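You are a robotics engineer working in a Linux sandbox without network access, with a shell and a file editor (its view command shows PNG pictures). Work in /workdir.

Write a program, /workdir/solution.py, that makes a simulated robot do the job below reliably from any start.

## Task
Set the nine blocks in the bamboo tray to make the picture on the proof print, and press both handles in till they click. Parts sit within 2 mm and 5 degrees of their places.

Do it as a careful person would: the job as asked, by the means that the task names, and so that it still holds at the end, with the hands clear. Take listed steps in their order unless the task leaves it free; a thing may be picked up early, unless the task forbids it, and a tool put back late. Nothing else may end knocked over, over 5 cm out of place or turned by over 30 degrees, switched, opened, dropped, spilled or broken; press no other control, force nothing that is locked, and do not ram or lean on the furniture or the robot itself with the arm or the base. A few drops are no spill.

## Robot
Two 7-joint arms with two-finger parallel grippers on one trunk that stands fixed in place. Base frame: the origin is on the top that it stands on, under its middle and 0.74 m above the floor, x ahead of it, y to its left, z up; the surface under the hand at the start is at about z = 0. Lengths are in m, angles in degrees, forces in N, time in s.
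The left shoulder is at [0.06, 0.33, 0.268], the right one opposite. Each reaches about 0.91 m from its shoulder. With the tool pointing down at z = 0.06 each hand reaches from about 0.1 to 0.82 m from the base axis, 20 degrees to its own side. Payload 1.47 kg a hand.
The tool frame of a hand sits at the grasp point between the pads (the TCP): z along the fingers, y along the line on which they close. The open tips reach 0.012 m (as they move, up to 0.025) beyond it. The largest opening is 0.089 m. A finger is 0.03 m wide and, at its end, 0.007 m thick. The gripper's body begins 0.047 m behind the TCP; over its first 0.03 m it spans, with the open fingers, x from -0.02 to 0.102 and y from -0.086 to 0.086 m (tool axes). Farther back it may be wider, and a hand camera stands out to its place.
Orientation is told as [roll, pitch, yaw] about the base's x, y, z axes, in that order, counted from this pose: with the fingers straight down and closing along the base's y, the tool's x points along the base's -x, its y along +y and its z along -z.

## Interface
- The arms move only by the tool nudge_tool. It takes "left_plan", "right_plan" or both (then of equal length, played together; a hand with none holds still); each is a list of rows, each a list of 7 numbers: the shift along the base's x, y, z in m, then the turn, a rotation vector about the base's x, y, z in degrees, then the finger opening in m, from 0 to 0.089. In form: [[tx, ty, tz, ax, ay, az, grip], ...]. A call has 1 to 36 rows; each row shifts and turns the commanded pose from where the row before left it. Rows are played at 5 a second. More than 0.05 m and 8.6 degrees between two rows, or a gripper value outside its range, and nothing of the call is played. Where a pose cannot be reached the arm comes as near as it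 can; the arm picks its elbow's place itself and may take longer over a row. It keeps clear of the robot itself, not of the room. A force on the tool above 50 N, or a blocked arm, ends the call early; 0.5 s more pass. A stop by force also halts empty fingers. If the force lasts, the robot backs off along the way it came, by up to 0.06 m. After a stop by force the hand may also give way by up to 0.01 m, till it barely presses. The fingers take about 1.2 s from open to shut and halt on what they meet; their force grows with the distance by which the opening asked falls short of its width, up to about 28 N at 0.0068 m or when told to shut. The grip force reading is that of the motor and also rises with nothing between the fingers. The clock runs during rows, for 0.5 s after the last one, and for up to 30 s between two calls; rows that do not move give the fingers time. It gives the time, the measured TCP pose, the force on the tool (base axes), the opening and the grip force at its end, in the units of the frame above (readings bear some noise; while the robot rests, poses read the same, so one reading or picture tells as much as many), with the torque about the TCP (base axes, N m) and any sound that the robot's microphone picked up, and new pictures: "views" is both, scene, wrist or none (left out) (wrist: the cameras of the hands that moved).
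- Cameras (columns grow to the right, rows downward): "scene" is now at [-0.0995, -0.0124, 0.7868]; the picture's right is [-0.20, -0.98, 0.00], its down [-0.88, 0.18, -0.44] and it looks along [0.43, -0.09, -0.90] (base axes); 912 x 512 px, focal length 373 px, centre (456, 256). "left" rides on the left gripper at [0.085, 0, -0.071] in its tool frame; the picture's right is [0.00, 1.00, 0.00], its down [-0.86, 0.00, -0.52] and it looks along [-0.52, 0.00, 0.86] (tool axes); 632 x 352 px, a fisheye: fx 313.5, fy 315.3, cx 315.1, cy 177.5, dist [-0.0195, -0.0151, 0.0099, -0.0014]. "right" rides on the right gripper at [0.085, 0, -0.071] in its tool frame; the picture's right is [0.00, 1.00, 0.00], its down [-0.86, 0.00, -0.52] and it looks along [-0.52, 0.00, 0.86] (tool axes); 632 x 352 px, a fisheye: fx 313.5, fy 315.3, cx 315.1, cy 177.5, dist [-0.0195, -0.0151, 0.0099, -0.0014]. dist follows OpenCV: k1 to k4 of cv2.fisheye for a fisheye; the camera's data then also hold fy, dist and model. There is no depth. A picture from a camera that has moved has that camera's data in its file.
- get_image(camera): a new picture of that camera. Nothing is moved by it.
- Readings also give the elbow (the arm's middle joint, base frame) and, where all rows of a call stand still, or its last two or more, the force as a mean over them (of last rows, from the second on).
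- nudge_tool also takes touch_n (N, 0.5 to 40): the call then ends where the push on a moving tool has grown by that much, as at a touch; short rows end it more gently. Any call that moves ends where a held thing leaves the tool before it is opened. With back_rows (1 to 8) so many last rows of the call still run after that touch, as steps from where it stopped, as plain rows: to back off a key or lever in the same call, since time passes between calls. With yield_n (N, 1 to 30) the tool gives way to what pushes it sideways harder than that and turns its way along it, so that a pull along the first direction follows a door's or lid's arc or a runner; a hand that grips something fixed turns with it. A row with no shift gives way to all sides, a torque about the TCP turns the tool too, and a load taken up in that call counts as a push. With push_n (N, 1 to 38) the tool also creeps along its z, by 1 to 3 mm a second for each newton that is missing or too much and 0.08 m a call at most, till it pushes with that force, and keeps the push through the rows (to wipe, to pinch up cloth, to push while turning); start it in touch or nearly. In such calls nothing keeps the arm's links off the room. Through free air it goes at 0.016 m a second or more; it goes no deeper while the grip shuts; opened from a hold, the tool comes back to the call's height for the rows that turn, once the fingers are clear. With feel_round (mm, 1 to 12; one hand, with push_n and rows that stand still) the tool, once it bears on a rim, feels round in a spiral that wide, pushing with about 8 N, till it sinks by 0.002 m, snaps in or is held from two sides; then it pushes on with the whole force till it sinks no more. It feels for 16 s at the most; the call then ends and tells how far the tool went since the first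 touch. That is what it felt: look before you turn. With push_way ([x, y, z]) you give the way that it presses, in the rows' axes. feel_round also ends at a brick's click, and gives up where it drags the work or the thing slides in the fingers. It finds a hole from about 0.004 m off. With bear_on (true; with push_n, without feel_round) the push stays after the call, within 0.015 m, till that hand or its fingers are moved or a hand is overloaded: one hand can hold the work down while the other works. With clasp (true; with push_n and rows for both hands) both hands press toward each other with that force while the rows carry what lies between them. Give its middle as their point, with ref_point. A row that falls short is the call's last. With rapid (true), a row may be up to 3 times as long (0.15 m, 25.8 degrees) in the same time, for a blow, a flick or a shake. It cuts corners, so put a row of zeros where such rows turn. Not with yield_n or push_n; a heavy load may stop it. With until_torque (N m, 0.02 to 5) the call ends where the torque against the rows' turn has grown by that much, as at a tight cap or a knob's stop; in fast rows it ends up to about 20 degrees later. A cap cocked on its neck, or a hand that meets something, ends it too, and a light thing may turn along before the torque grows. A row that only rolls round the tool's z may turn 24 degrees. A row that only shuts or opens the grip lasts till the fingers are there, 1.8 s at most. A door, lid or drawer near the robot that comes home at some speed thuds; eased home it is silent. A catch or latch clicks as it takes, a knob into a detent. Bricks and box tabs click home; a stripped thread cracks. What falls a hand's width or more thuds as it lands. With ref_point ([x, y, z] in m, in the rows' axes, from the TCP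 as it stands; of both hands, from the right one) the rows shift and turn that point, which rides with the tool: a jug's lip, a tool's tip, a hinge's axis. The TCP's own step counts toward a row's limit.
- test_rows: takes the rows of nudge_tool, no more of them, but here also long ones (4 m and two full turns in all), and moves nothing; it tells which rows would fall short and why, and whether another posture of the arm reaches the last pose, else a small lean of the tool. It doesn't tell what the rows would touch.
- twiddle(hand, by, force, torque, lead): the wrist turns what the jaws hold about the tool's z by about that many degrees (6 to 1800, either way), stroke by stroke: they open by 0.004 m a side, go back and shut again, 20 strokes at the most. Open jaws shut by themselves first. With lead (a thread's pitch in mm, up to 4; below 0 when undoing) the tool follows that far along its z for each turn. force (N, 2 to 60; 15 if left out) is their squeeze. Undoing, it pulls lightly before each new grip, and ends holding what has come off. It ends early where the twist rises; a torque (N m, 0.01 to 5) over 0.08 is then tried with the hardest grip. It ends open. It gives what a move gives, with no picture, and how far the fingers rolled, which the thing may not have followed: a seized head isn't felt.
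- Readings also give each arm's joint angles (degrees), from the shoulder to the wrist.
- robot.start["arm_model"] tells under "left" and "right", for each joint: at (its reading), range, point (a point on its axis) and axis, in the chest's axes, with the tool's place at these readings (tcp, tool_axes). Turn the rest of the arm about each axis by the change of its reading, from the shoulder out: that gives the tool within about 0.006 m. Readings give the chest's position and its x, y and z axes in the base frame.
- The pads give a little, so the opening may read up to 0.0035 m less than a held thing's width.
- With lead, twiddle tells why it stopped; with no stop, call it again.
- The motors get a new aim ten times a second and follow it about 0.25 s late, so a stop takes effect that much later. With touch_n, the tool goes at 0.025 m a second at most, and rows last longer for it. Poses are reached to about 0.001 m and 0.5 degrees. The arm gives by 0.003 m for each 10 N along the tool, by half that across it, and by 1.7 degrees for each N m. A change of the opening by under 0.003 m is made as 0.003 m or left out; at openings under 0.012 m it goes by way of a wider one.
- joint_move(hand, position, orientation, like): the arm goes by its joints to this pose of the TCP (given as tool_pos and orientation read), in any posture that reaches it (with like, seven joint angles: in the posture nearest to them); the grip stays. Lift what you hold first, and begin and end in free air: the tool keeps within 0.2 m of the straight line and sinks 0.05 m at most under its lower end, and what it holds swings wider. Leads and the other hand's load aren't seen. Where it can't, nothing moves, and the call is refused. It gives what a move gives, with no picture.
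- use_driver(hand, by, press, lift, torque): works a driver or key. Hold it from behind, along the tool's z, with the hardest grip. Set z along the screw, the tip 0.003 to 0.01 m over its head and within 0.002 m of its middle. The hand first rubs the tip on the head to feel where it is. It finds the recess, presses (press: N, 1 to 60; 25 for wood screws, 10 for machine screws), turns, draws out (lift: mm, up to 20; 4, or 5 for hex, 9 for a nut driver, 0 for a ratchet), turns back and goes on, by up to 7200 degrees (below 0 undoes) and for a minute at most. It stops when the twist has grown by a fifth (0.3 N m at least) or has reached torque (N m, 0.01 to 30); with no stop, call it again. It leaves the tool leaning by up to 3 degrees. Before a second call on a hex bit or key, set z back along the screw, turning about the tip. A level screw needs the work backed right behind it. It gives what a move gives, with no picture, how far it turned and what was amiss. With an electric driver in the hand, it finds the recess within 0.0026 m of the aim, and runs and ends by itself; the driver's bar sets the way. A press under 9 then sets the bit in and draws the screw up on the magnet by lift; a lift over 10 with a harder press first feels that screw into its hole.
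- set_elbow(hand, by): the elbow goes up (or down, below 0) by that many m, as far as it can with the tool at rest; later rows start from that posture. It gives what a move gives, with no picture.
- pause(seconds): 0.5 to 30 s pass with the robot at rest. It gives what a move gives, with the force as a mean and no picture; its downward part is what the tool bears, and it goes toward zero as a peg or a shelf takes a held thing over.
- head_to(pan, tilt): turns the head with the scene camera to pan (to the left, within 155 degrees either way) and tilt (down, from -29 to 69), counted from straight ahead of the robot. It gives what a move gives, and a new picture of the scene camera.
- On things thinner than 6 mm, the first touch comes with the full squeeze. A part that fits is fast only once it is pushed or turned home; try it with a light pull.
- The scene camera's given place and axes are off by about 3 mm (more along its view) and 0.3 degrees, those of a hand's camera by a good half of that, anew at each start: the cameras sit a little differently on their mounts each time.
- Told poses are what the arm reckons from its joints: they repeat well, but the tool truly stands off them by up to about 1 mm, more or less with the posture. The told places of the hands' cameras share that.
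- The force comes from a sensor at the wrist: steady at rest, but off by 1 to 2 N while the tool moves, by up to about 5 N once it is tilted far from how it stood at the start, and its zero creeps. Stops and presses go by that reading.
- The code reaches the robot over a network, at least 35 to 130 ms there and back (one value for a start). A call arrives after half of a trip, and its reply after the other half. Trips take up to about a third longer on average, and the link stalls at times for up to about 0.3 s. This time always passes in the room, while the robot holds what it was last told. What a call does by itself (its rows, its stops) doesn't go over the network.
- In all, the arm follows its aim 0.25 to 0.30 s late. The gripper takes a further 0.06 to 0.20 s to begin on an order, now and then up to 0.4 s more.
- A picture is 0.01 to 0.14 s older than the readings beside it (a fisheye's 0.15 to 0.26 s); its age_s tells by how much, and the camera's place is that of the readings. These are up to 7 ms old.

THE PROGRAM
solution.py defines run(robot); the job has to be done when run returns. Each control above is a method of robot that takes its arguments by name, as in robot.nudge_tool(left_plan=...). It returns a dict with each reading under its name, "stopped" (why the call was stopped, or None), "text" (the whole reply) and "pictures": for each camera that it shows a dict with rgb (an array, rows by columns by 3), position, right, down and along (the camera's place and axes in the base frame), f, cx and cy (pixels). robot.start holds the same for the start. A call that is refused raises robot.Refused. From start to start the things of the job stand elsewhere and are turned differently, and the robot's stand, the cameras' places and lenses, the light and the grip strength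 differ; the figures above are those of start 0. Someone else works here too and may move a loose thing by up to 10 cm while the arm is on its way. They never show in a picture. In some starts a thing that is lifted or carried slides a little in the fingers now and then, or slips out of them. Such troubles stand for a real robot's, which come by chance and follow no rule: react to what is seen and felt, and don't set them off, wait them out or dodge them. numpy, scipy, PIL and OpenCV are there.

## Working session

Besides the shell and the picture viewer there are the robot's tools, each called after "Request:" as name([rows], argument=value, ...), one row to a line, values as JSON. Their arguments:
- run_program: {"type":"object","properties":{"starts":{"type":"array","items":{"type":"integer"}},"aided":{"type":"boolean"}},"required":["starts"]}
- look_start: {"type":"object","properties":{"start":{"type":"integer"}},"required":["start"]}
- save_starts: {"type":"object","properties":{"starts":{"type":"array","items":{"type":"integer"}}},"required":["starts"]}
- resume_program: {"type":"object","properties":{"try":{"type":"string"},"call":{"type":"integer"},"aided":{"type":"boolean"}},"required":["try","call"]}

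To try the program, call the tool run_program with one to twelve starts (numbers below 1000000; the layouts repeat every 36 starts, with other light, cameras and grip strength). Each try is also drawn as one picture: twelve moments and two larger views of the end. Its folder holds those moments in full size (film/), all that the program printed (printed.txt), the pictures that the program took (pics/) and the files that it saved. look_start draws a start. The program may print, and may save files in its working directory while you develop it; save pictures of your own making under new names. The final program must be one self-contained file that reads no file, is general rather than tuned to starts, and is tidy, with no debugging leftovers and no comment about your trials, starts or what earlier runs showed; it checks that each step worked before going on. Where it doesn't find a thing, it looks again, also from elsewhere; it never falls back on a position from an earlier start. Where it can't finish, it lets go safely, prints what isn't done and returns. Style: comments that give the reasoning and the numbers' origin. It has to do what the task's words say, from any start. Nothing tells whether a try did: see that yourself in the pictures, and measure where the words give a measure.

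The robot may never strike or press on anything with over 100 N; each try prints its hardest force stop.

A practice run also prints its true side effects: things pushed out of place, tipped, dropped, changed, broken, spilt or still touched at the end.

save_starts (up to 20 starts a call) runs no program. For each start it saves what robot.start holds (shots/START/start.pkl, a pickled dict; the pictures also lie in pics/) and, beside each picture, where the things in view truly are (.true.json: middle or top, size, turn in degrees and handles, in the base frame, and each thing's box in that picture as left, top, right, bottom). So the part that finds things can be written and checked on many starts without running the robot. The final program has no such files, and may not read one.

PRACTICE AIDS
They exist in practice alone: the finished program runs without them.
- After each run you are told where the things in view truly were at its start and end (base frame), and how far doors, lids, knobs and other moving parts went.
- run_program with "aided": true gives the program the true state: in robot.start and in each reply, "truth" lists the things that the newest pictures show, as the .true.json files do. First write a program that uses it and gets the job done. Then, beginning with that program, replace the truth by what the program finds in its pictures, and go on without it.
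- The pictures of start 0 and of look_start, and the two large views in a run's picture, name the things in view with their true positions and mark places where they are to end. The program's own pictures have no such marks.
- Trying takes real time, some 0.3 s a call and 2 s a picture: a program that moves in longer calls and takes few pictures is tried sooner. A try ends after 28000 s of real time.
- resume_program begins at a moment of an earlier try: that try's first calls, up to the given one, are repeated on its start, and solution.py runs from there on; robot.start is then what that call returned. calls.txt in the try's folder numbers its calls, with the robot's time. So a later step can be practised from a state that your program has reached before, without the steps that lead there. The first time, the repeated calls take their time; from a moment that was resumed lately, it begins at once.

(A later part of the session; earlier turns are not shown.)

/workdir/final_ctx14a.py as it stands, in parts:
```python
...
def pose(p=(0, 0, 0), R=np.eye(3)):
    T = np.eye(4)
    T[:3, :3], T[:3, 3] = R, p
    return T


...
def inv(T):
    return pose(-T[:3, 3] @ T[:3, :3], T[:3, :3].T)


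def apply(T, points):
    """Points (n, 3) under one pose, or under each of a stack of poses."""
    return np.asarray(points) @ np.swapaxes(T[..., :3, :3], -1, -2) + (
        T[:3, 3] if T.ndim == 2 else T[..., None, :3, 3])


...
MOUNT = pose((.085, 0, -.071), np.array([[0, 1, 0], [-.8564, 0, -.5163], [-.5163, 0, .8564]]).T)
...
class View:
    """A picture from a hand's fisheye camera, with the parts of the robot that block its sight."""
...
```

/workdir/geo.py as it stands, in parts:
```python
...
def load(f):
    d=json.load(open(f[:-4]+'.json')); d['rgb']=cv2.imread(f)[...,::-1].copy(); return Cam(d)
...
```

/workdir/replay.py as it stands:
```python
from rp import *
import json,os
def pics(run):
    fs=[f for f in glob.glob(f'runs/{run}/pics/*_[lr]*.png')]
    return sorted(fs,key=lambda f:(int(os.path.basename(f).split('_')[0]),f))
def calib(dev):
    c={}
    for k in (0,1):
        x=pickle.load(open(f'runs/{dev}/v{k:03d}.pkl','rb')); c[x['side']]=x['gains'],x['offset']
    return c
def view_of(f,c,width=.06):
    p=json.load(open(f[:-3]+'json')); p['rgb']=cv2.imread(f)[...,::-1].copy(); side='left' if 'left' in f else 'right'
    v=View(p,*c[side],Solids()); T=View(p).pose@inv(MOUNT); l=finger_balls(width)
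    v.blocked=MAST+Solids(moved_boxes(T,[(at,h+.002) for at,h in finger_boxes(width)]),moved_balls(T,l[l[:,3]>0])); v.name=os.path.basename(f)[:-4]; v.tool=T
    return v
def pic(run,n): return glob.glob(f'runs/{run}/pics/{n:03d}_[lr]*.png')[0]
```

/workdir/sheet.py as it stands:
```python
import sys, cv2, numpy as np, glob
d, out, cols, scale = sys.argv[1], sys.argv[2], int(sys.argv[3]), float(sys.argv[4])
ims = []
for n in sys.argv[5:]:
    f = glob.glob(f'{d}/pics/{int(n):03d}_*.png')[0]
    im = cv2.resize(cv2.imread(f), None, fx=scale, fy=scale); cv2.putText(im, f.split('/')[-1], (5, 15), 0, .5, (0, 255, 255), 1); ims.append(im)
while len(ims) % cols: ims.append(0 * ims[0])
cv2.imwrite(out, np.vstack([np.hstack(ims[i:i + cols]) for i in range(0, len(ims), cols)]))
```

Request:
run_program(starts=[196,197,198,199,200,201,202,203,204,205,206,207])

```text
start 196: the program ran to its end; ended at 1015 s after 684 calls; force stops 0; side effects: none; picture: runs/061_start196/film.png
truly, at the start (base frame, m): bamboo tray middle [0.34, -0.042, 0.019], turned -17.0 degrees; blue picture block middle [0.376, -0.445, 0.006], turned -131.0 degrees; white picture block middle [0.313, 0.232, 0.017], turned 4.0 degrees; yellow picture block middle [0.393, 0.285, 0.017], turned 84.0 degrees; green picture block middle [0.463, -0.319, 0.012], turned -41.0 degrees; red picture block middle [0.243, 0.133, 0.017], turned 171.0 degrees; orange picture block middle [0.458, 0.147, 0.011], turned 3.0 degrees; teal picture block middle [0.166, -0.239, 0.013], turned 30.0 degrees; purple picture block middle [0.449, 0.216, 0.013], turned -10.0 degrees; pink picture block middle [0.096, 0.135, 0.006], turned -160.0 degrees; tray handle middle [0.232, -0.274, 0.018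], turned -61.0 degrees; tray handle middle [0.229, -0.432, 0.013], turned -90.0 degrees; picture work board middle [0.31, -0.05, 0.011], turned -90.0 degrees; proof print middle [0.616, -0.002, 0.133], turned -88.0 degrees; white printed t-shirt middle [0.236, 0.616, 0.024], its own corners (two of the hem, then the upper outer ends) [[0.229, 0.645, 0.001], [0.217, 0.623, 0.001], [0.259, 0.566, 0.001], [0.155, 0.632, 0.007]], the middle of its top edge [0.297, 0.616, 0.01], 23% lying open
truly, at the end (base frame, m): bamboo tray middle [0.34, -0.042, 0.019], turned -17.0 degrees; blue picture block middle [0.301, 0.033, 0.029], turned -17.0 degrees; white picture block middle [0.358, 0.016, 0.029], turned -17.0 degrees; yellow picture block middle [0.415, -0.002, 0.029], turned -16.0 degrees; green picture block middle [0.283, -0.025, 0.029], turned -17.0 degrees; red picture block middle [0.34, -0.042, 0.029], turned -16.0 degrees; orange picture block middle [0.398, -0.059, 0.029], turned -17.0 degrees; teal picture block middle [0.266, -0.082, 0.029], turned -17.0 degrees; purple picture block middle [0.324, -0.099, 0.029], turned -17.0 degrees; pink picture block middle [0.381, -0.117, 0.029], turned -17.0 degrees; tray handle middle [0.444, -0.073, 0.041], turned 163.0 degrees; tray handle middle [0.237, -0.011, 0.041], turned 164.0 degrees
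Done: the nine blocks make the picture, and both handles have clicked home.

start 197: the program ran to its end; ended at 890 s after 581 calls; force stops 0; side effects: none; picture: runs/061_start197/film.png
truly, at the start (base frame, m): bamboo tray middle [0.261, 0.021, 0.019], turned 89.0 degrees; blue picture block middle [0.203, -0.253, 0.017], turned -66.0 degrees; white picture block middle [0.202, 0.329, 0.017], turned -42.0 degrees; yellow picture block middle [0.529, 0.213, 0.006], turned 110.0 degrees; green picture block middle [0.173, -0.174, 0.014], turned 129.0 degrees; red picture block middle [0.452, 0.384, 0.006], turned -155.0 degrees; orange picture block middle [0.445, 0.145, 0.014], turned 10.0 degrees; teal picture block middle [0.446, -0.178, 0.014], turned -122.0 degrees; purple picture block middle [0.315, 0.302, 0.017], turned 77.0 degrees; pink picture block middle [0.053, 0.158, 0.006], turned -108.0 degrees; tray handle middle [0.317, -0.181, 0.018], turned -23.0 degrees; tray handle middle [0.239, -0.354, 0.016], turned -57.0 degrees; white printed t-shirt middle [0.236, 0.665, 0.024], its own corners (two of the hem, then the upper outer ends) [[0.229, 0.695, 0.001], [0.217, 0.673, 0.001], [0.26, 0.616, 0.001], [0.156, 0.681, 0.007]], the middle of its top edge [0.297, 0.666, 0.01], 23% lying open; proof print middle [0.611, -0.007, 0.133], turned -91.0 degrees; picture work board middle [0.31, 0.0, 0.011], turned -90.0 degrees; folded t-shirt middle [0.165, 0.93, 0.031], turned -89.0 degrees
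truly, at the end (base frame, m): bamboo tray middle [0.261, 0.021, 0.019], turned 89.0 degrees; blue picture block middle [0.322, 0.08, 0.029], turned -91.0 degrees; white picture block middle [0.32, 0.02, 0.029], turned -91.0 degrees; yellow picture block middle [0.32, -0.041, 0.029], turned -91.0 degrees; green picture block middle [0.262, 0.082, 0.029], turned -91.0 degrees; red picture block middle [0.261, 0.022, 0.029], turned -91.0 degrees; orange picture block middle [0.26, -0.039, 0.029], turned -91.0 degrees; teal picture block middle [0.202, 0.083, 0.029], turned -91.0 degrees; purple picture block middle [0.201, 0.023, 0.029], turned -92.0 degrees; pink picture block middle [0.2, -0.038, 0.029], turned -92.0 degrees; tray handle middle [0.259, -0.087, 0.041], turned -92.0 degrees; tray handle middle [0.263, 0.129, 0.041], turned -91.0 degrees
Done: the nine blocks make the picture, and both handles have clicked home.

start 198: the program ran to its end; ended at 982 s after 652 calls; force stops 0; side effects: none; picture: runs/061_start198/film.png
truly, at the start (base frame, m): bamboo tray middle [0.328, -0.098, 0.019], turned -90.0 degrees; blue picture block middle [0.454, -0.365, 0.015], turned -43.0 degrees; white picture block middle [0.311, 0.235, 0.017], turned -179.0 degrees; yellow picture block middle [0.42, 0.142, 0.017], turned 54.0 degrees; green picture block middle [0.326, -0.262, 0.017], turned 91.0 degrees; red picture block middle [0.145, 0.105, 0.006], turned 108.0 degrees; orange picture block middle [0.175, -0.219, 0.012], turned 38.0 degrees; teal picture block middle [0.432, -0.492, 0.006], turned -16.0 degrees; purple picture block middle [0.394, 0.235, 0.017], turned -81.0 degrees; pink picture block middle [0.178, 0.204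, 0.013], turned 127.0 degrees; tray handle middle [0.239, -0.447, 0.018], turned -108.0 degrees; tray handle middle [0.488, -0.259, 0.007], turned -153.0 degrees; picture work board middle [0.323, -0.098, 0.011], turned -90.0 degrees; proof print middle [0.613, -0.099, 0.133], turned -90.0 degrees
truly, at the end (base frame, m): bamboo tray middle [0.328, -0.098, 0.019], turned -90.0 degrees; blue picture block middle [0.388, -0.038, 0.029], turned -91.0 degrees; white picture block middle [0.388, -0.099, 0.029], turned -90.0 degrees; yellow picture block middle [0.388, -0.158, 0.029], turned -90.0 degrees; green picture block middle [0.329, -0.039, 0.029], turned -90.0 degrees; red picture block middle [0.328, -0.098, 0.029], turned -91.0 degrees; orange picture block middle [0.329, -0.158, 0.029], turned -90.0 degrees; teal picture block middle [0.268, -0.038, 0.029], turned -90.0 degrees; purple picture block middle [0.268, -0.098, 0.029], turned -89.0 degrees; pink picture block middle [0.268, -0.158, 0.029], turned -90.0 degrees; tray handle middle [0.328, -0.206, 0.041], turned 89.0 degrees; tray handle middle [0.329, 0.01, 0.041], turned 90.0 degrees; white printed t-shirt middle [0.236, 0.566, 0.024], its own corners (two of the hem, then the upper outer ends) [[0.229, 0.595, 0.001], [0.217, 0.573, 0.001], [0.259, 0.516, 0.001], [0.155, 0.582, 0.007]], the middle of its top edge [0.297, 0.566, 0.01], 23% lying open
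Done: the nine blocks make the picture, and both handles have clicked home.

start 199: the program ran to its end; ended at 922 s after 598 calls; force stops 0; side effects: none; picture: runs/061_start199/film.png
truly, at the start (base frame, m): bamboo tray middle [0.264, -0.056, 0.018], turned -178.0 degrees; blue picture block middle [0.471, -0.264, 0.006], turned -177.0 degrees; white picture block middle [0.331, 0.314, 0.014], turned -39.0 degrees; yellow picture block middle [0.225, 0.149, 0.017], turned -64.0 degrees; green picture block middle [0.193, -0.291, 0.017], turned -164.0 degrees; red picture block middle [0.15, 0.238, 0.012], turned -128.0 degrees; orange picture block middle [0.504, 0.131, 0.006], turned 59.0 degrees; teal picture block middle [0.387, -0.23, 0.017], turned -92.0 degrees; purple picture block middle [0.339, 0.196, 0.017], turned -98.0 degrees; pink picture block middle [0.488, 0.283, 0.006], turned 121.0 degrees; tray handle middle [0.277, -0.428, 0.015], turned -56.0 degrees; tray handle middle [0.295, -0.238, 0.018], turned -55.0 degrees; proof print middle [0.619, -0.072, 0.133], turned -88.0 degrees; picture work board middle [0.304, -0.046, 0.011], turned -89.0 degrees; white printed t-shirt middle [0.236, 0.616, 0.024], its own corners (two of the hem, then the upper outer ends) [[0.229, 0.645, 0.001], [0.217, 0.623, 0.001], [0.259, 0.566, 0.001], [0.155, 0.632, 0.007]], the middle of its top edge [0.297, 0.616, 0.01], 23% lying open
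truly, at the end (base frame, m): bamboo tray middle [0.264, -0.056, 0.018], turned -178.0 degrees; blue picture block middle [0.325, -0.114, 0.029], turned -178.0 degrees; white picture block middle [0.266, -0.116, 0.028], turned -178.0 degrees; yellow picture block middle [0.206, -0.118, 0.027], turned -178.0 degrees; green picture block middle [0.323, -0.054, 0.029], turned -178.0 degrees; red picture block middle [0.263, -0.057, 0.028], turned -178.0 degrees; orange picture block middle [0.204, -0.058, 0.027], turned -178.0 degrees; teal picture block middle [0.321, 0.006, 0.029], turned -178.0 degrees; purple picture block middle [0.262, 0.004, 0.028], turned -179.0 degrees; pink picture block middle [0.202, 0.002, 0.027], turned -179.0 degrees; tray handle middle [0.372, -0.052, 0.041], turned -178.0 degrees; tray handle middle [0.156, -0.06, 0.039], turned -178.0 degrees
Done: the nine blocks make the picture, and both handles have clicked home.

start 200: the program ran to its end; ended at 984 s after 640 calls; force stops 0; side effects: none; picture: runs/061_start200/film.png
truly, at the start (base frame, m): bamboo tray middle [0.33, -0.092, 0.019], turned -92.0 degrees; blue picture block middle [0.208, -0.414, 0.017], turned 147.0 degrees; white picture block middle [0.139, 0.132, 0.006], turned -158.0 degrees; yellow picture block middle [0.454, 0.278, 0.006], turned 89.0 degrees; green picture block middle [0.307, -0.294, 0.017], turned 103.0 degrees; red picture block middle [0.486, 0.112, 0.011], turned -112.0 degrees; orange picture block middle [0.125, 0.043, 0.006], turned -50.0 degrees; teal picture block middle [0.416, -0.345, 0.017], turned -45.0 degrees; purple picture block middle [0.163, 0.218, 0.006], turned -126.0 degrees; pink picture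 block middle [0.385, 0.085, 0.017], turned 7.0 degrees; tray handle middle [0.453, -0.238, 0.016], turned 0.0 degrees; tray handle middle [0.153, -0.177, 0.013], turned -148.0 degrees; proof print middle [0.61, -0.12, 0.133], turned -96.0 degrees; picture work board middle [0.325, -0.092, 0.011], turned -92.0 degrees; white printed t-shirt middle [0.236, 0.565, 0.024], its own corners (two of the hem, then the upper outer ends) [[0.229, 0.595, 0.001], [0.217, 0.573, 0.001], [0.26, 0.516, 0.001], [0.156, 0.581, 0.007]], the middle of its top edge [0.297, 0.566, 0.01], 23% lying open
truly, at the end (base frame, m): bamboo tray middle [0.33, -0.092, 0.019], turned -92.0 degrees; blue picture block middle [0.393, -0.035, 0.029], turned -92.0 degrees; white picture block middle [0.39, -0.094, 0.029], turned -92.0 degrees; yellow picture block middle [0.388, -0.155, 0.029], turned -93.0 degrees; green picture block middle [0.333, -0.032, 0.029], turned -92.0 degrees; red picture block middle [0.331, -0.092, 0.029], turned -93.0 degrees; orange picture block middle [0.328, -0.152, 0.029], turned -92.0 degrees; teal picture block middle [0.272, -0.029, 0.029], turned -92.0 degrees; purple picture block middle [0.271, -0.089, 0.029], turned -92.0 degrees; pink picture block middle [0.268, -0.15, 0.029], turned -92.0 degrees; tray handle middle [0.326, -0.2, 0.041], turned -92.0 degrees; tray handle middle [0.334, 0.016, 0.041], turned -93.0 degrees; white printed t-shirt middle [0.236, 0.565, 0.024], its own corners (two of the hem, then the upper outer ends) [[0.229, 0.595, 0.001], [0.217, 0.573, 0.001], [0.26, 0.516, 0.001], [0.156, 0.581, 0.007]], the middle of its top edge [0.297, 0.566, 0.01], 23% lying open
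Done: the nine blocks make the picture, and both handles have clicked home.

start 201: the program ran to its end; ended at 1171 s after 771 calls; force stops 0; side effects: none; picture: runs/061_start201/film.png
truly, at the start (base frame, m): bamboo tray middle [0.345, 0.131, 0.019], turned -87.0 degrees; blue picture block middle [0.131, -0.028, 0.006], turned 111.0 degrees; white picture block middle [0.025, 0.159, 0.006], turned 22.0 degrees; yellow picture block middle [0.182, 0.407, 0.013], turned 64.0 degrees; green picture block middle [0.241, -0.059, 0.017], turned 150.0 degrees; red picture block middle [0.312, 0.497, 0.013], turned 62.0 degrees; orange picture block middle [0.48, 0.39, 0.012], turned -47.0 degrees; teal picture block middle [0.326, -0.241, 0.012], turned -162.0 degrees; purple picture block middle [0.408, 0.458, 0.017], turned -81.0 degrees; pink picture block middle [0.303, 0.332, 0.017], turned -164.0 degrees; tray handle middle [0.367, -0.084, 0.018], turned -84.0 degrees; tray handle middle [0.425, -0.266, 0.007], turned 133.0 degrees; picture work board middle [0.34, 0.131, 0.011], turned -87.0 degrees; proof print middle [0.619, 0.101, 0.133], turned -88.0 degrees; white printed t-shirt middle [0.236, 0.765, 0.024], its own corners (two of the hem, then the upper outer ends) [[0.229, 0.795, 0.001], [0.217, 0.773, 0.001], [0.26, 0.716, 0.001], [0.156, 0.781, 0.007]], the middle of its top edge [0.297, 0.766, 0.01], 23% lying open
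truly, at the end (base frame, m): bamboo tray middle [0.345, 0.131, 0.019], turned -87.0 degrees; blue picture block middle [0.402, 0.194, 0.029], turned -87.0 degrees; white picture block middle [0.405, 0.133, 0.029], turned -87.0 degrees; yellow picture block middle [0.408, 0.073, 0.029], turned -88.0 degrees; green picture block middle [0.343, 0.191, 0.029], turned -87.0 degrees; red picture block middle [0.346, 0.131, 0.029], turned -87.0 degrees; orange picture block middle [0.348, 0.071, 0.029], turned -87.0 degrees; teal picture block middle [0.283, 0.188, 0.029], turned -88.0 degrees; purple picture block middle [0.286, 0.127, 0.029], turned -87.0 degrees; pink picture block middle [0.288, 0.069, 0.029], turned -87.0 degrees; tray handle middle [0.34, 0.239, 0.041], turned -87.0 degrees; tray handle middle [0.351, 0.023, 0.041], turned -87.0 degrees
Done: the nine blocks make the picture, and both handles have clicked home.

start 202: the program ran to its end; ended at 922 s after 610 calls; force stops 0; side effects: none; picture: runs/061_start202/film.png
truly, at the start (base frame, m): bamboo tray middle [0.315, -0.1, 0.019], turned -90.0 degrees; blue picture block middle [0.127, -0.196, 0.006], turned -97.0 degrees; white picture block middle [0.19, 0.162, 0.017], turned -98.0 degrees; yellow picture block middle [0.448, 0.093, 0.014], turned -162.0 degrees; green picture block middle [0.49, -0.46, 0.006], turned 39.0 degrees; red picture block middle [0.264, 0.162, 0.017], turned 126.0 degrees; orange picture block middle [0.32, 0.315, 0.006], turned -163.0 degrees; teal picture block middle [0.477, -0.296, 0.006], turned 81.0 degrees; purple picture block middle [0.558, 0.115, 0.006], turned -97.0 degrees; pink picture block middle [0.362, 0.14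, 0.017], turned 148.0 degrees; tray handle middle [0.208, -0.391, 0.018], turned -149.0 degrees; tray handle middle [0.404, -0.355, 0.018], turned 169.0 degrees; proof print middle [0.618, -0.093, 0.133], turned -92.0 degrees; picture work board middle [0.31, -0.1, 0.011], turned -90.0 degrees
truly, at the end (base frame, m): bamboo tray middle [0.315, -0.1, 0.019], turned -90.0 degrees; blue picture block middle [0.376, -0.04, 0.029], turned -90.0 degrees; white picture block middle [0.375, -0.1, 0.029], turned -90.0 degrees; yellow picture block middle [0.375, -0.159, 0.029], turned -90.0 degrees; green picture block middle [0.315, -0.04, 0.029], turned -89.0 degrees; red picture block middle [0.315, -0.1, 0.029], turned -90.0 degrees; orange picture block middle [0.315, -0.16, 0.029], turned -90.0 degrees; teal picture block middle [0.255, -0.04, 0.029], turned -90.0 degrees; purple picture block middle [0.256, -0.1, 0.029], turned -90.0 degrees; pink picture block middle [0.255, -0.161, 0.029], turned -90.0 degrees; tray handle middle [0.315, -0.208, 0.041], turned 90.0 degrees; tray handle middle [0.315, 0.008, 0.041], turned -90.0 degrees; white printed t-shirt middle [0.236, 0.566, 0.024], its own corners (two of the hem, then the upper outer ends) [[0.229, 0.595, 0.001], [0.217, 0.573, 0.001], [0.259, 0.516, 0.001], [0.155, 0.582, 0.007]], the middle of its top edge [0.297, 0.566, 0.01], 23% lying open
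Done: the nine blocks make the picture, and both handles have clicked home.

start 203: the program ran to its end; ended at 1113 s after 683 calls; force stops 0; side effects: none; picture: runs/061_start203/film.png
truly, at the start (base frame, m): bamboo tray middle [0.315, -0.1, 0.019], turned -90.0 degrees; blue picture block middle [0.198, -0.412, 0.017], turned 46.0 degrees; white picture block middle [0.241, 0.288, 0.006], turned -124.0 degrees; yellow picture block middle [0.569, 0.215, 0.006], turned -150.0 degrees; green picture block middle [0.335, -0.285, 0.017], turned 23.0 degrees; red picture block middle [0.412, 0.144, 0.017], turned 2.0 degrees; orange picture block middle [0.312, 0.155, 0.017], turned 130.0 degrees; teal picture block middle [0.343, -0.478, 0.011], turned -108.0 degrees; purple picture block middle [0.56, 0.115, 0.006], turned -83.0 degrees; pink picture block middle [0.146, 0.08, 0.006], turned -50.0 degrees; tray handle middle [0.136, -0.217, 0.013], turned 164.0 degrees; tray handle middle [0.399, -0.426, 0.018], turned -81.0 degrees; proof print middle [0.597, -0.162, 0.133], turned -78.0 degrees; picture work board middle [0.31, -0.1, 0.011], turned -90.0 degrees
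truly, at the end (base frame, m): bamboo tray middle [0.315, -0.1, 0.019], turned -90.0 degrees; blue picture block middle [0.375, -0.04, 0.029], turned -90.0 degrees; white picture block middle [0.375, -0.1, 0.029], turned -90.0 degrees; yellow picture block middle [0.376, -0.159, 0.029], turned -90.0 degrees; green picture block middle [0.314, -0.039, 0.029], turned -90.0 degrees; red picture block middle [0.315, -0.1, 0.029], turned -90.0 degrees; orange picture block middle [0.316, -0.16, 0.029], turned -90.0 degrees; teal picture block middle [0.255, -0.04, 0.029], turned -90.0 degrees; purple picture block middle [0.255, -0.1, 0.029], turned -90.0 degrees; pink picture block middle [0.255, -0.16, 0.029], turned -90.0 degrees; tray handle middle [0.315, -0.208, 0.041], turned 90.0 degrees; tray handle middle [0.315, 0.008, 0.041], turned -90.0 degrees; white printed t-shirt middle [0.236, 0.566, 0.024], its own corners (two of the hem, then the upper outer ends) [[0.229, 0.595, 0.001], [0.217, 0.573, 0.001], [0.259, 0.516, 0.001], [0.155, 0.582, 0.007]], the middle of its top edge [0.297, 0.566, 0.01], 23% lying open
Done: the nine blocks make the picture, and both handles have clicked home.

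start 204: the program ran to its end; ended at 1006 s after 636 calls; force stops 0; side effects: none; picture: runs/061_start204/film.png
truly, at the start (base frame, m): bamboo tray middle [0.343, -0.001, 0.019], turned 167.0 degrees; blue picture block middle [0.173, -0.276, 0.013], turned 6.0 degrees; white picture block middle [0.234, 0.17, 0.017], turned 120.0 degrees; yellow picture block middle [0.295, 0.353, 0.016], turned 38.0 degrees; green picture block middle [0.344, -0.163, 0.017], turned 91.0 degrees; red picture block middle [0.417, 0.252, 0.017], turned -173.0 degrees; orange picture block middle [0.581, 0.27, 0.006], turned 169.0 degrees; teal picture block middle [0.284, -0.374, 0.012], turned -141.0 degrees; purple picture block middle [0.46, 0.17, 0.006], turned 1.0 degrees; pink picture block middle [0.216, 0.259, 0.017], turned 14.0 degrees; tray handle middle [0.145, -0.17, 0.007], turned 167.0 degrees; tray handle middle [0.476, -0.217, 0.013], turned 0.0 degrees; proof print middle [0.62, 0.031, 0.133], turned -87.0 degrees; picture work board middle [0.31, 0.0, 0.011], turned -90.0 degrees; white printed t-shirt middle [0.236, 0.665, 0.024], its own corners (two of the hem, then the upper outer ends) [[0.229, 0.695, 0.001], [0.217, 0.673, 0.001], [0.26, 0.616, 0.001], [0.156, 0.681, 0.007]], the middle of its top edge [0.297, 0.666, 0.01], 23% lying open
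truly, at the end (base frame, m): bamboo tray middle [0.343, -0.001, 0.019], turned 167.0 degrees; blue picture block middle [0.298, 0.071, 0.029], turned -13.0 degrees; white picture block middle [0.357, 0.058, 0.029], turned -13.0 degrees; yellow picture block middle [0.416, 0.044, 0.029], turned -13.0 degrees; green picture block middle [0.285, 0.013, 0.029], turned -13.0 degrees; red picture block middle [0.343, -0.001, 0.029], turned -14.0 degrees; orange picture block middle [0.402, -0.015, 0.029], turned -12.0 degrees; teal picture block middle [0.272, -0.046, 0.029], turned -13.0 degrees; purple picture block middle [0.33, -0.059, 0.029], turned -14.0 degrees; pink picture block middle [0.388, -0.073, 0.029], turned -14.0 degrees; tray handle middle [0.238, 0.024, 0.041], turned 167.0 degrees; tray handle middle [0.448, -0.026, 0.041], turned 166.0 degrees
Done: the nine blocks make the picture, and both handles have clicked home.

start 205: the program ran to its end; ended at 972 s after 630 calls; force stops 0; side effects: none; picture: runs/061_start205/film.png
truly, at the start (base frame, m): bamboo tray middle [0.284, -0.116, 0.018], turned -3.0 degrees; blue picture block middle [0.461, -0.248, 0.013], turned -6.0 degrees; white picture block middle [0.457, -0.027, 0.016], turned -109.0 degrees; yellow picture block middle [0.432, 0.106, 0.017], turned -33.0 degrees; green picture block middle [0.199, -0.267, 0.017], turned -139.0 degrees; red picture block middle [0.189, 0.158, 0.013], turned 59.0 degrees; orange picture block middle [0.211, 0.074, 0.017], turned 4.0 degrees; teal picture block middle [0.231, -0.409, 0.017], turned 113.0 degrees; purple picture block middle [0.207, 0.274, 0.006], turned 180.0 degrees; pink picture block middle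 [0.39, 0.229, 0.016], turned -53.0 degrees; tray handle middle [0.264, -0.283, 0.018], turned 175.0 degrees; tray handle middle [0.309, -0.515, 0.007], turned 90.0 degrees; proof print middle [0.604, -0.057, 0.133], turned -87.0 degrees; picture work board middle [0.326, -0.123, 0.011], turned -92.0 degrees
truly, at the end (base frame, m): bamboo tray middle [0.284, -0.116, 0.018], turned -3.0 degrees; blue picture block middle [0.227, -0.054, 0.027], turned -4.0 degrees; white picture block middle [0.287, -0.056, 0.028], turned -3.0 degrees; yellow picture block middle [0.347, -0.059, 0.029], turned -3.0 degrees; green picture block middle [0.223, -0.113, 0.027], turned -3.0 degrees; red picture block middle [0.284, -0.117, 0.028], turned -4.0 degrees; orange picture block middle [0.344, -0.119, 0.029], turned -3.0 degrees; teal picture block middle [0.221, -0.173, 0.027], turned -3.0 degrees; purple picture block middle [0.281, -0.176, 0.028], turned -3.0 degrees; pink picture block middle [0.34, -0.18, 0.029], turned -3.0 degrees; tray handle middle [0.392, -0.122, 0.041], turned 177.0 degrees; tray handle middle [0.176, -0.11, 0.039], turned -3.0 degrees; white printed t-shirt middle [0.236, 0.566, 0.024], its own corners (two of the hem, then the upper outer ends) [[0.229, 0.595, 0.001], [0.217, 0.573, 0.001], [0.259, 0.516, 0.001], [0.155, 0.582, 0.007]], the middle of its top edge [0.297, 0.566, 0.01], 23% lying open
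Done: the nine blocks make the picture, and both handles have clicked home.

start 206: the program ran to its end; ended at 4113 s after 2135 calls; force stops 0; side effects: none; picture: runs/061_start206/film.png
truly, at the start (base frame, m): bamboo tray middle [0.352, -0.137, 0.019], turned 4.0 degrees; blue picture block middle [0.218, -0.443, 0.017], turned -148.0 degrees; white picture block middle [0.255, 0.136, 0.017], turned -46.0 degrees; yellow picture block middle [0.457, 0.024, 0.017], turned 132.0 degrees; green picture block middle [0.31, -0.585, 0.006], turned 55.0 degrees; red picture block middle [0.282, 0.029, 0.017], turned -11.0 degrees; orange picture block middle [0.419, 0.189, 0.014], turned 27.0 degrees; teal picture block middle [0.328, -0.332, 0.017], turned -5.0 degrees; purple picture block middle [0.405, 0.112, 0.017], turned 173.0 degrees; pink picture block middle [0.148, 0.039, 0.006], turned -49.0 degrees; tray handle middle [0.421, -0.351, 0.018], turned 127.0 degrees; tray handle middle [0.227, -0.332, 0.018], turned 179.0 degrees; picture work board middle [0.333, -0.173, 0.011], turned -90.0 degrees; proof print middle [0.597, -0.191, 0.133], turned -91.0 degrees
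truly, at the end (base frame, m): bamboo tray middle [0.352, -0.137, 0.019], turned 4.0 degrees; blue picture block middle [0.416, -0.192, 0.029], turned -175.0 degrees; white picture block middle [0.357, -0.196, 0.029], turned -176.0 degrees; yellow picture block middle [0.297, -0.201, 0.029], turned -176.0 degrees; green picture block middle [0.412, -0.132, 0.029], turned -176.0 degrees; red picture block middle [0.353, -0.137, 0.029], turned -176.0 degrees; orange picture block middle [0.292, -0.141, 0.029], turned -176.0 degrees; teal picture block middle [0.407, -0.072, 0.029], turned -176.0 degrees; purple picture block middle [0.347, -0.077, 0.029], turned -175.0 degrees; pink picture block middle [0.288, -0.081, 0.029], turned -176.0 degrees; tray handle middle [0.244, -0.145, 0.041], turned -176.0 degrees; tray handle middle [0.46, -0.129, 0.041], turned 4.0 degrees; white printed t-shirt middle [0.236, 0.465, 0.024], its own corners (two of the hem, then the upper outer ends) [[0.229, 0.495, 0.001], [0.217, 0.473, 0.001], [0.26, 0.416, 0.001], [0.156, 0.481, 0.007]], the middle of its top edge [0.297, 0.466, 0.01], 23% lying open; picture work board middle [0.334, -0.173, 0.011], turned -90.0 degrees
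Done: the nine blocks make the picture, and both handles have clicked home.

start 207: the program ran to its end; ended at 936 s after 624 calls; force stops 0; side effects: none; picture: runs/061_start207/film.png
truly, at the start (base frame, m): bamboo tray middle [0.273, -0.09, 0.019], turned -88.0 degrees; blue picture block middle [0.473, -0.297, 0.006], turned 20.0 degrees; white picture block middle [0.121, 0.16, 0.013], turned 68.0 degrees; yellow picture block middle [0.155, 0.067, 0.017], turned -93.0 degrees; green picture block middle [0.175, -0.383, 0.017], turned 119.0 degrees; red picture block middle [0.343, 0.248, 0.017], turned 11.0 degrees; orange picture block middle [0.495, 0.153, 0.006], turned 80.0 degrees; teal picture block middle [0.374, -0.345, 0.017], turned -69.0 degrees; purple picture block middle [0.308, 0.172, 0.017], turned 47.0 degrees; pink picture block middle [0.265, 0.095, 0.017], turned 5.0 degrees; tray handle middle [0.308, -0.26, 0.018], turned 102.0 degrees; tray handle middle [0.285, -0.515, 0.007], turned 121.0 degrees; proof print middle [0.606, -0.083, 0.133], turned -93.0 degrees; picture work board middle [0.268, -0.09, 0.011], turned -88.0 degrees
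truly, at the end (base frame, m): bamboo tray middle [0.273, -0.091, 0.019], turned -88.0 degrees; blue picture block middle [0.331, -0.028, 0.029], turned -89.0 degrees; white picture block middle [0.333, -0.089, 0.029], turned -88.0 degrees; yellow picture block middle [0.335, -0.149, 0.029], turned -88.0 degrees; green picture block middle [0.272, -0.03, 0.029], turned -88.0 degrees; red picture block middle [0.274, -0.091, 0.029], turned -89.0 degrees; orange picture block middle [0.275, -0.15, 0.029], turned -88.0 degrees; teal picture block middle [0.212, -0.032, 0.029], turned -89.0 degrees; purple picture block middle [0.213, -0.092, 0.029], turned -89.0 degrees; pink picture block middle [0.215, -0.153, 0.029], turned -89.0 degrees; tray handle middle [0.276, -0.199, 0.041], turned 92.0 degrees; tray handle middle [0.27, 0.017, 0.041], turned 92.0 degrees; white printed t-shirt middle [0.236, 0.566, 0.024], its own corners (two of the hem, then the upper outer ends) [[0.229, 0.595, 0.001], [0.217, 0.573, 0.001], [0.259, 0.516, 0.001], [0.155, 0.582, 0.007]], the middle of its top edge [0.297, 0.566, 0.01], 23% lying open
Done: the nine blocks make the picture, and both handles have clicked home.
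```

View /workdir/runs/061_start206/film.png

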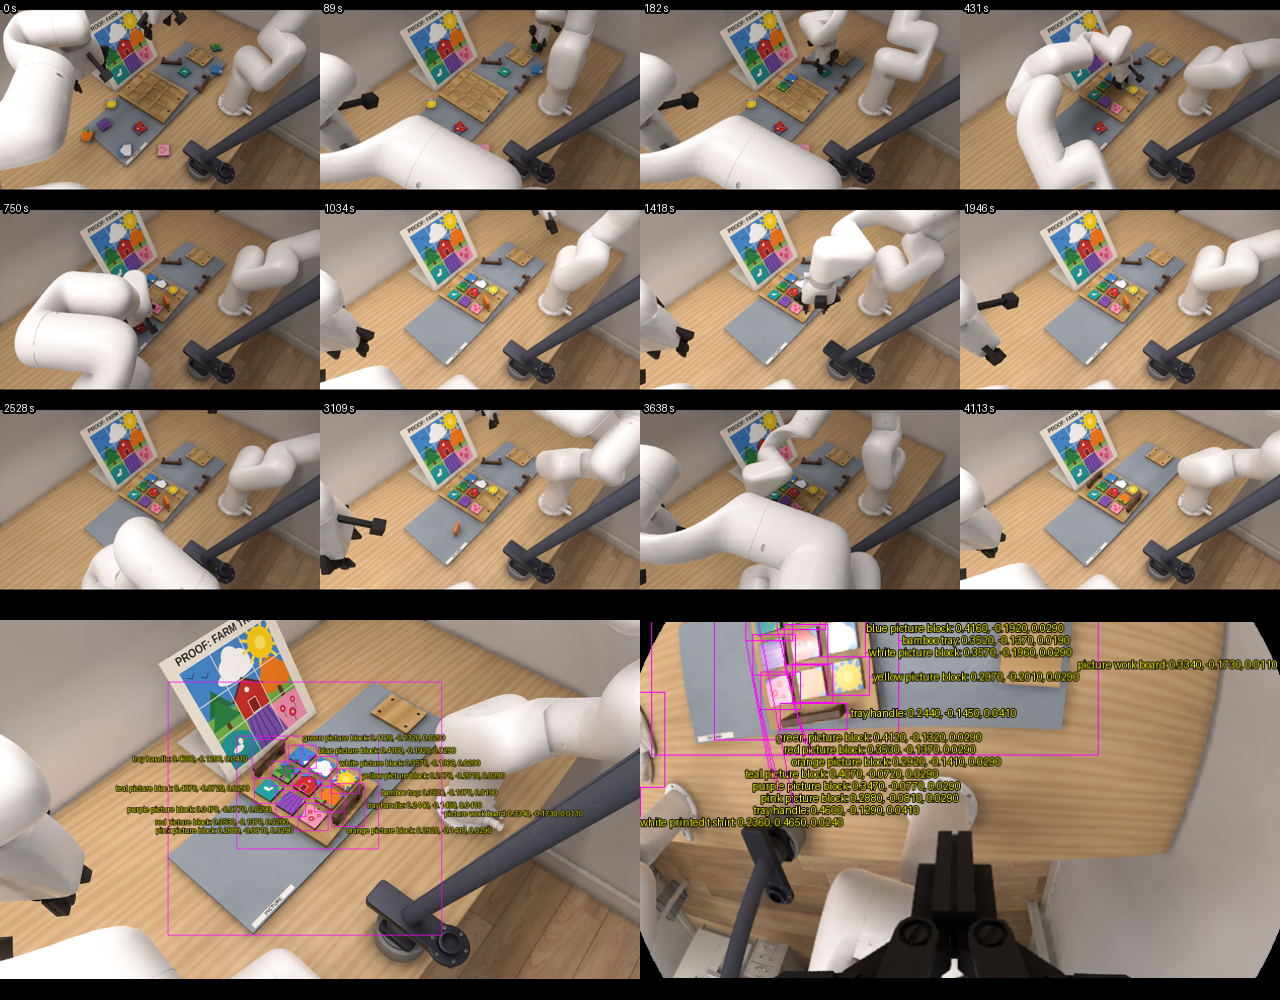

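```bash
cd /workdir && export OMP_NUM_THREADS=1 && cat > t_path.py <<'EOF'
import sys
from replay import *
run=sys.argv[1]; lo,hi=int(sys.argv[2]),int(sys.argv[3])
for f in pics(run):
    n=int(os.path.basename(f).split('_')[0])
    if not lo<=n<=hi: continue
    p=json.load(open(f[:-3]+'json')); p['rgb']=np.zeros((4,4,3),np.uint8)
    T=View(p).pose@inv(MOUNT); tip=apply(T,.0535*Z)
    print('%d%s %d,%d,%d'%(n,os.path.basename(f).split('_')[1][0],*np.round(tip*100)),end=' | ')
EOF
python3 t_path.py 061_start206 0 3000
```

```text
0l 37,12,28 | 0r 35,-17,31 | 10r 40,-16,22 | 15r 34,-26,19 | 19r 46,-38,19 | 23r 16,-12,18 | 27r 29,-7,20 | 35l 31,18,20 | 38l 14,12,19 | 42l 40,32,20 | 50r 31,-58,5 | 53r 31,-58,0 | 64r 41,-13,6 | 73r 41,-13,0 | 83r 41,-13,3 | 91r 22,-44,5 | 94r 22,-44,2 | 106r 42,-19,6 | 114r 41,-19,0 | 124r 41,-19,3 | 131r 33,-33,5 | 134r 33,-33,2 | 148r 41,-7,6 | 156r 41,-7,0 | 164r 41,-7,0 | 171r 41,-7,0 | 181r 41,-7,3 | 187r 46,3,5 | 190r 46,3,2 | 201r 30,-20,6 | 209r 30,-20,0 | 218r 30,-20,3 | 225r 28,3,5 | 228r 28,3,2 | 238r 27,-1,17 | 243r 15,4,5 | 247r 15,4,0 | 255r 29,-8,6 | 263r 28,-8,0 | 272r 29,-8,3 | 279r 41,11,5 | 282r 41,11,2 | 291r 35,-8,6 | 298r 35,-8,0 | 308r 35,-8,3 | 316l 26,14,5 | 319l 26,14,2 | 330l 36,-20,6 | 337l 36,-19,0 | 347l 36,-20,3 | 353l 42,20,6 | 356l 42,19,1 | 368l 30,-11,17 | 371l 32,-12,17 | 375l 35,-8,17 | 381r 33,-34,17 | 384r 18,-1,17 | 388r 11,-13,16 | 391r 45,-17,15 | 394r 44,7,16 | 403r -12,-16,16 | 408r 44,-37,15 | 414l 15,15,15 | 417l 31,26,17 | 422r 21,-54,16 | 427l 2,13,15 | 430l 39,31,16 | 433l 23,43,15 | 437r 29,-17,17 | 441r 30,-18,17 | 444r 31,-8,17 | 447r 31,-27,16 | 450r 18,-2,17 | 454r 11,-13,17 | 457r 50,-23,17 | 460r 46,7,16 | 468r -11,-14,16 | 473r 45,-38,16 | 478l 15,16,16 | 481l 32,26,17 | 485r 19,-56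,17 | 491l 2,14,15 | 494l 38,34,17 | 497l 23,42,15 | 503l 28,3,5 | 506l 28,3,2 | 516l 35,-14,6 | 523l 35,-14,0 | 532l 35,-14,3 | 537l 32,-16,17 | 540l 32,-16,17 | 543l 35,-8,17 | 548r 34,-33,17 | 551r 18,-1,17 | 554r 10,-11,16 | 558r 50,-12,15 | 561r 42,11,15 | 568r -13,-18,15 | 574r 48,-41,17 | 580l 12,13,17 | 584l 33,22,17 | 588r 22,-53,16 | 593l -1,15,17 | 597l 39,37,17 | 600l 22,46,16 | 604r 30,-17,17 | 608r 30,-18,17 | 611r 31,-8,17 | 614r 33,-28,16 | 617r 16,-3,17 | 620r 12,-14,17 | 623r 47,-17,16 | 628r 44,8,16 | 634r -11,-15,16 | 640r 49,-42,17 | 643r 10,12,17 | 649l 32,26,17 | 654r 21,-54,16 | 661l -12,18,16 | 666l 41,29,15 | 670l 23,43,15 | 675r 29,-17,17 | 678r 29,-17,17 | 681r 31,-8,17 | 684r 33,-29,17 | 687r 18,0,17 | 690r 11,-13,16 | 694r 52,-23,17 | 697r 52,7,17 | 705r -12,-16,16 | 710r 44,-37,15 | 715l 11,11,16 | 718l 27,15,15 | 723r 19,-55,17 | 729l -11,14,16 | 734l 44,30,16 | 737l 20,48,16 | 742r 31,-17,17 | 745r 33,-14,17 | 748r 36,-6,17 | 751r 34,-31,17 | 754r 16,-3,17 | 757r 11,-13,16 | 760r 45,-16,15 | 763r 43,8,16 | 771r -12,-16,16 | 776r 44,-37,15 | 781l 12,12,16 | 784l 34,21,17 | 788r 21,-54,16 | 795l -11,15,16 | 800l 41,28,15 | 804l 22,47,16 | 808r 36,-14,15 | 811r 42,-20,15 | 814r 41,-20,15 | 817r 41,-20,15 | 820r 40,-22,17 | 823r 30,-17,17 | 826r 32,-15,17 | 829r 35,-7,17 | 832r 34,-31,17 | 836r 16,-3,17 | 839r 10,-11,16 | 843r 50,-24,17 | 846r 48,6,17 | 853r -12,-17,16 | 858r 43,-37,15 | 863l 14,17,16 | 866l 33,23,17 | 870r 16,-56,17 | 875l -1,14,17 | 879l 39,29,15 | 882l 21,39,15 | 886r 31,-18,17 | 889r 29,-17,17 | 892r 31,-8,17 | 895r 32,-27,16 | 898r 18,-1,17 | 901r 10,-12,16 | 904r 45,-16,15 | 907r 43,9,16 | 914r -12,-16,16 | 919r 43,-37,15 | 925l 10,9,16 | 928l 25,16,15 | 933r 19,-56,17 | 941l -12,17,15 | 946l 39,29,15 | 950l 20,42,16 |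 957r 42,-19,5 | 960r 41,-22,17 | 963r 42,-22,17 | 969r 42,-19,5 | 972r 29,-26,16 | 976r 43,-43,17 | 979r 31,-22,15 | 982r 32,-22,15 | 985r 31,-8,17 | 988r 33,-29,17 | 991r 22,-4,15 | 995r 8,-10,16 | 998r 49,-20,17 | 1002r 47,5,16 | 1008r -12,-18,16 | 1013r 43,-37,15 | 1018l 15,14,16 | 1021l 31,19,17 | 1025r 22,-53,16 | 1031l -11,15,16 | 1036l 45,31,16 | 1040l 22,45,16 | 1044r 30,-18,17 | 1047r 30,-17,17 | 1051r 35,-7,17 | 1054r 34,-30,17 | 1057r 18,-1,17 | 1060r 12,-15,17 | 1064r 53,-23,17 | 1067r 52,7,17 | 1074r -13,-18,15 | 1079r 44,-37,15 | 1084l 15,13,16 | 1087l 29,19,17 | 1091r 19,-55,17 | 1099l -12,18,15 | 1104l 39,29,15 | 1107l 21,39,15 | 1113r 42,-19,5 | 1116r 42,-19,3 | 1123r 42,-19,5 | 1126r 42,-19,3 | 1134r 42,-19,6 | 1141r 42,-19,0 | 1150r 42,-19,3 | 1155r 31,-11,17 | 1158r 29,-11,17 | 1161r 36,-9,17 | 1164r 33,-32,17 | 1167r 22,-5,15 | 1170r 13,-14,16 | 1173r 50,-27,15 | 1176r 47,5,16 | 1183r -13,-15,15 | 1189r 42,-46,17 | 1195r 27,-13,6 | 1198r 27,-9,17 | 1201r 28,-10,17 | 1205r 29,-6,17 | 1208r 14,-3,17 | 1211r 11,-13,17 | 1214r 29,-29,17 | 1217r 46,-18,16 | 1220r 45,3,15 | 1223r 1,-13,15 | 1226r 12,8,15 | 1231l 31,25,17 | 1235r 42,-49,17 | 1238r 17,-55,17 | 1243l -1,15,17 | 1246l 40,28,15 | 1249l 21,39,15 | 1252l 27,-9,17 | 1257l 26,-13,6 | 1260l 23,-12,17 | 1264l 24,-11,17 | 1267l 29,-6,17 | 1270l 22,-3,15 | 1276r 15,-17,16 | 1279r 33,-31,17 | 1282r 48,-21,17 | 1289r -12,-16,15 | 1297r 47,14,17 | 1303l 10,11,17 | 1306l 30,19,17 | 1311r 45,-48,17 | 1314r 21,-54,16 | 1318l 2,13,15 | 1322l 38,37,17 | 1325l 20,46,16 | 1330r 30,-15,17 | 1333r 28,-15,17 | 1336r 34,-8,17 | 1339r 17,3,17 | 1342r 11,-13,17 | 1345r 33,-29,17 | 1348r 51,-24,17 | 1352r 1,-14,16 | 1356r 43,11,16 | 1361l 14,13,16 | 1364l 30,19,17 | 1368r 43,-48,17 | 1371r 23,-51,15 | 1379l -10,12,15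 | 1387l 44,39,17 | 1390l 17,51,16 | 1394r 26,-15,17 | 1397r 28,-15,17 | 1400r 34,-8,17 | 1403r 18,1,17 | 1406r 11,-12,16 | 1409r 31,-26,16 | 1412r 47,-20,17 | 1421r -11,-11,15 | 1429l 50,14,17 | 1432l 13,11,16 | 1435l 28,14,15 | 1440r 41,-42,17 | 1443r 23,-51,15 | 1450l 2,14,15 | 1453l 40,34,17 | 1456l 20,42,16 | 1460r 29,-15,17 | 1463r 30,-12,17 | 1466r 35,-8,17 | 1469r 18,2,17 | 1472r 13,-13,16 | 1475r 33,-28,16 | 1478r 45,-15,15 | 1485r -11,-11,15 | 1492r 43,10,16 | 1497l 15,14,16 | 1500l 29,19,17 | 1506r 43,-47,17 | 1511r 27,-12,6 | 1514r 29,-10,17 | 1519r 26,-13,7 | 1522r 21,-15,16 | 1525r 21,-15,16 | 1528r 27,-7,16 | 1532r 9,-5,15 | 1535r 1,-17,16 | 1540r 25,-27,15 | 1543r 45,-17,15 | 1549r -11,-20,16 | 1558l 47,14,16 | 1561l 12,9,16 | 1564l 28,18,17 | 1568r 44,-42,17 | 1571r 19,-49,16 | 1575r 2,12,15 | 1579l 40,34,17 | 1583l 21,48,16 | 1587r 25,-10,17 | 1590r 25,-9,17 | 1593r 30,-4,17 | 1598r 26,-13,6 | 1601r 27,-12,4 | 1606r 27,-12,6 | 1609r 27,-11,4 | 1619r 29,-14,6 | 1627r 38,-12,14 | 1632r 28,5,5 | 1635r 28,2,17 | 1638r 27,2,17 | 1641r 30,-5,17 | 1644r 20,0,17 | 1651l 32,18,17 | 1654l 46,12,17 | 1657l 14,13,16 | 1660l 12,-11,16 | 1663l 40,33,17 | 1669r 46,-19,16 | 1674l 2,14,15 | 1678r 29,-37,17 | 1682r 2,-13,15 | 1687l 20,42,16 | 1691r 41,-42,17 | 1694r 20,-55,16 | 1698r 30,2,17 | 1701r 31,3,17 | 1704r 37,-5,17 | 1707r 19,2,17 | 1712l 28,19,17 | 1715l 47,10,17 | 1718l 15,11,15 | 1721l 12,-11,16 | 1724l 42,32,17 | 1729r 48,-21,17 | 1737l -12,16,16 | 1744r 33,-37,17 | 1752r -11,-11,15 | 1759l 18,49,17 | 1763r 43,-39,16 | 1766r 23,-50,15 | 1769r 30,2,17 | 1772r 29,2,17 | 1775r 35,-8,17 | 1778r 20,-1,17 | 1783l 30,26,17 | 1786l 47,12,17 | 1789l 9,8,16 | 1795r 15,-13,15 | 1800l 38,36,17 | 1804r 48,-22,17 | 1812l -12,13,15 | 1820r 30,-36,17 | 1823r 2,-13,15 | 1829l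 21,50,15 | 1835r 41,-44,17 | 1838r 20,-55,16 | 1842r 31,3,17 | 1845r 29,2,17 | 1848r 33,-8,17 | 1851r 19,0,17 | 1856l 33,24,17 | 1861l 33,7,8 | 1864l 29,5,4 | 1877l 41,8,15 | 1883l 34,5,5 | 1886l 33,5,1 | 1901r 38,-14,15 | 1922r 32,8,17 | 1927r 33,5,5 | 1931r 34,5,2 | 1940r 29,-14,6 | 1947r 29,-14,0 | 1956r 29,-14,3 | 1960r 37,-17,14 | 1963r 42,-18,14 | 2014r 42,-33,6 | 2017r 42,-33,1 | 2029l 36,-6,14 | 2041l 24,-12,8 | 2051r 28,-17,9 | 2053l 24,-12,3 | 2061r 28,-17,9 | 2063l 24,-13,2 | 2083r 22,-35,6 | 2086r 21,-35,2 | 2099l 34,-6,14 | 2113l 46,-11,9 | 2124r 43,-16,8 | 2126l 46,-11,3 | 2164r 37,-11,14 | 2167r 37,-16,14 | 
```

```bash
cd /workdir && export OMP_NUM_THREADS=1 && python3 sheet.py runs/061_start206 tmp/s.png 3 0.8 368 437 604 742 957 1195 1601 1609 1619 1627 1632 1635
```

```text
(no output)
```

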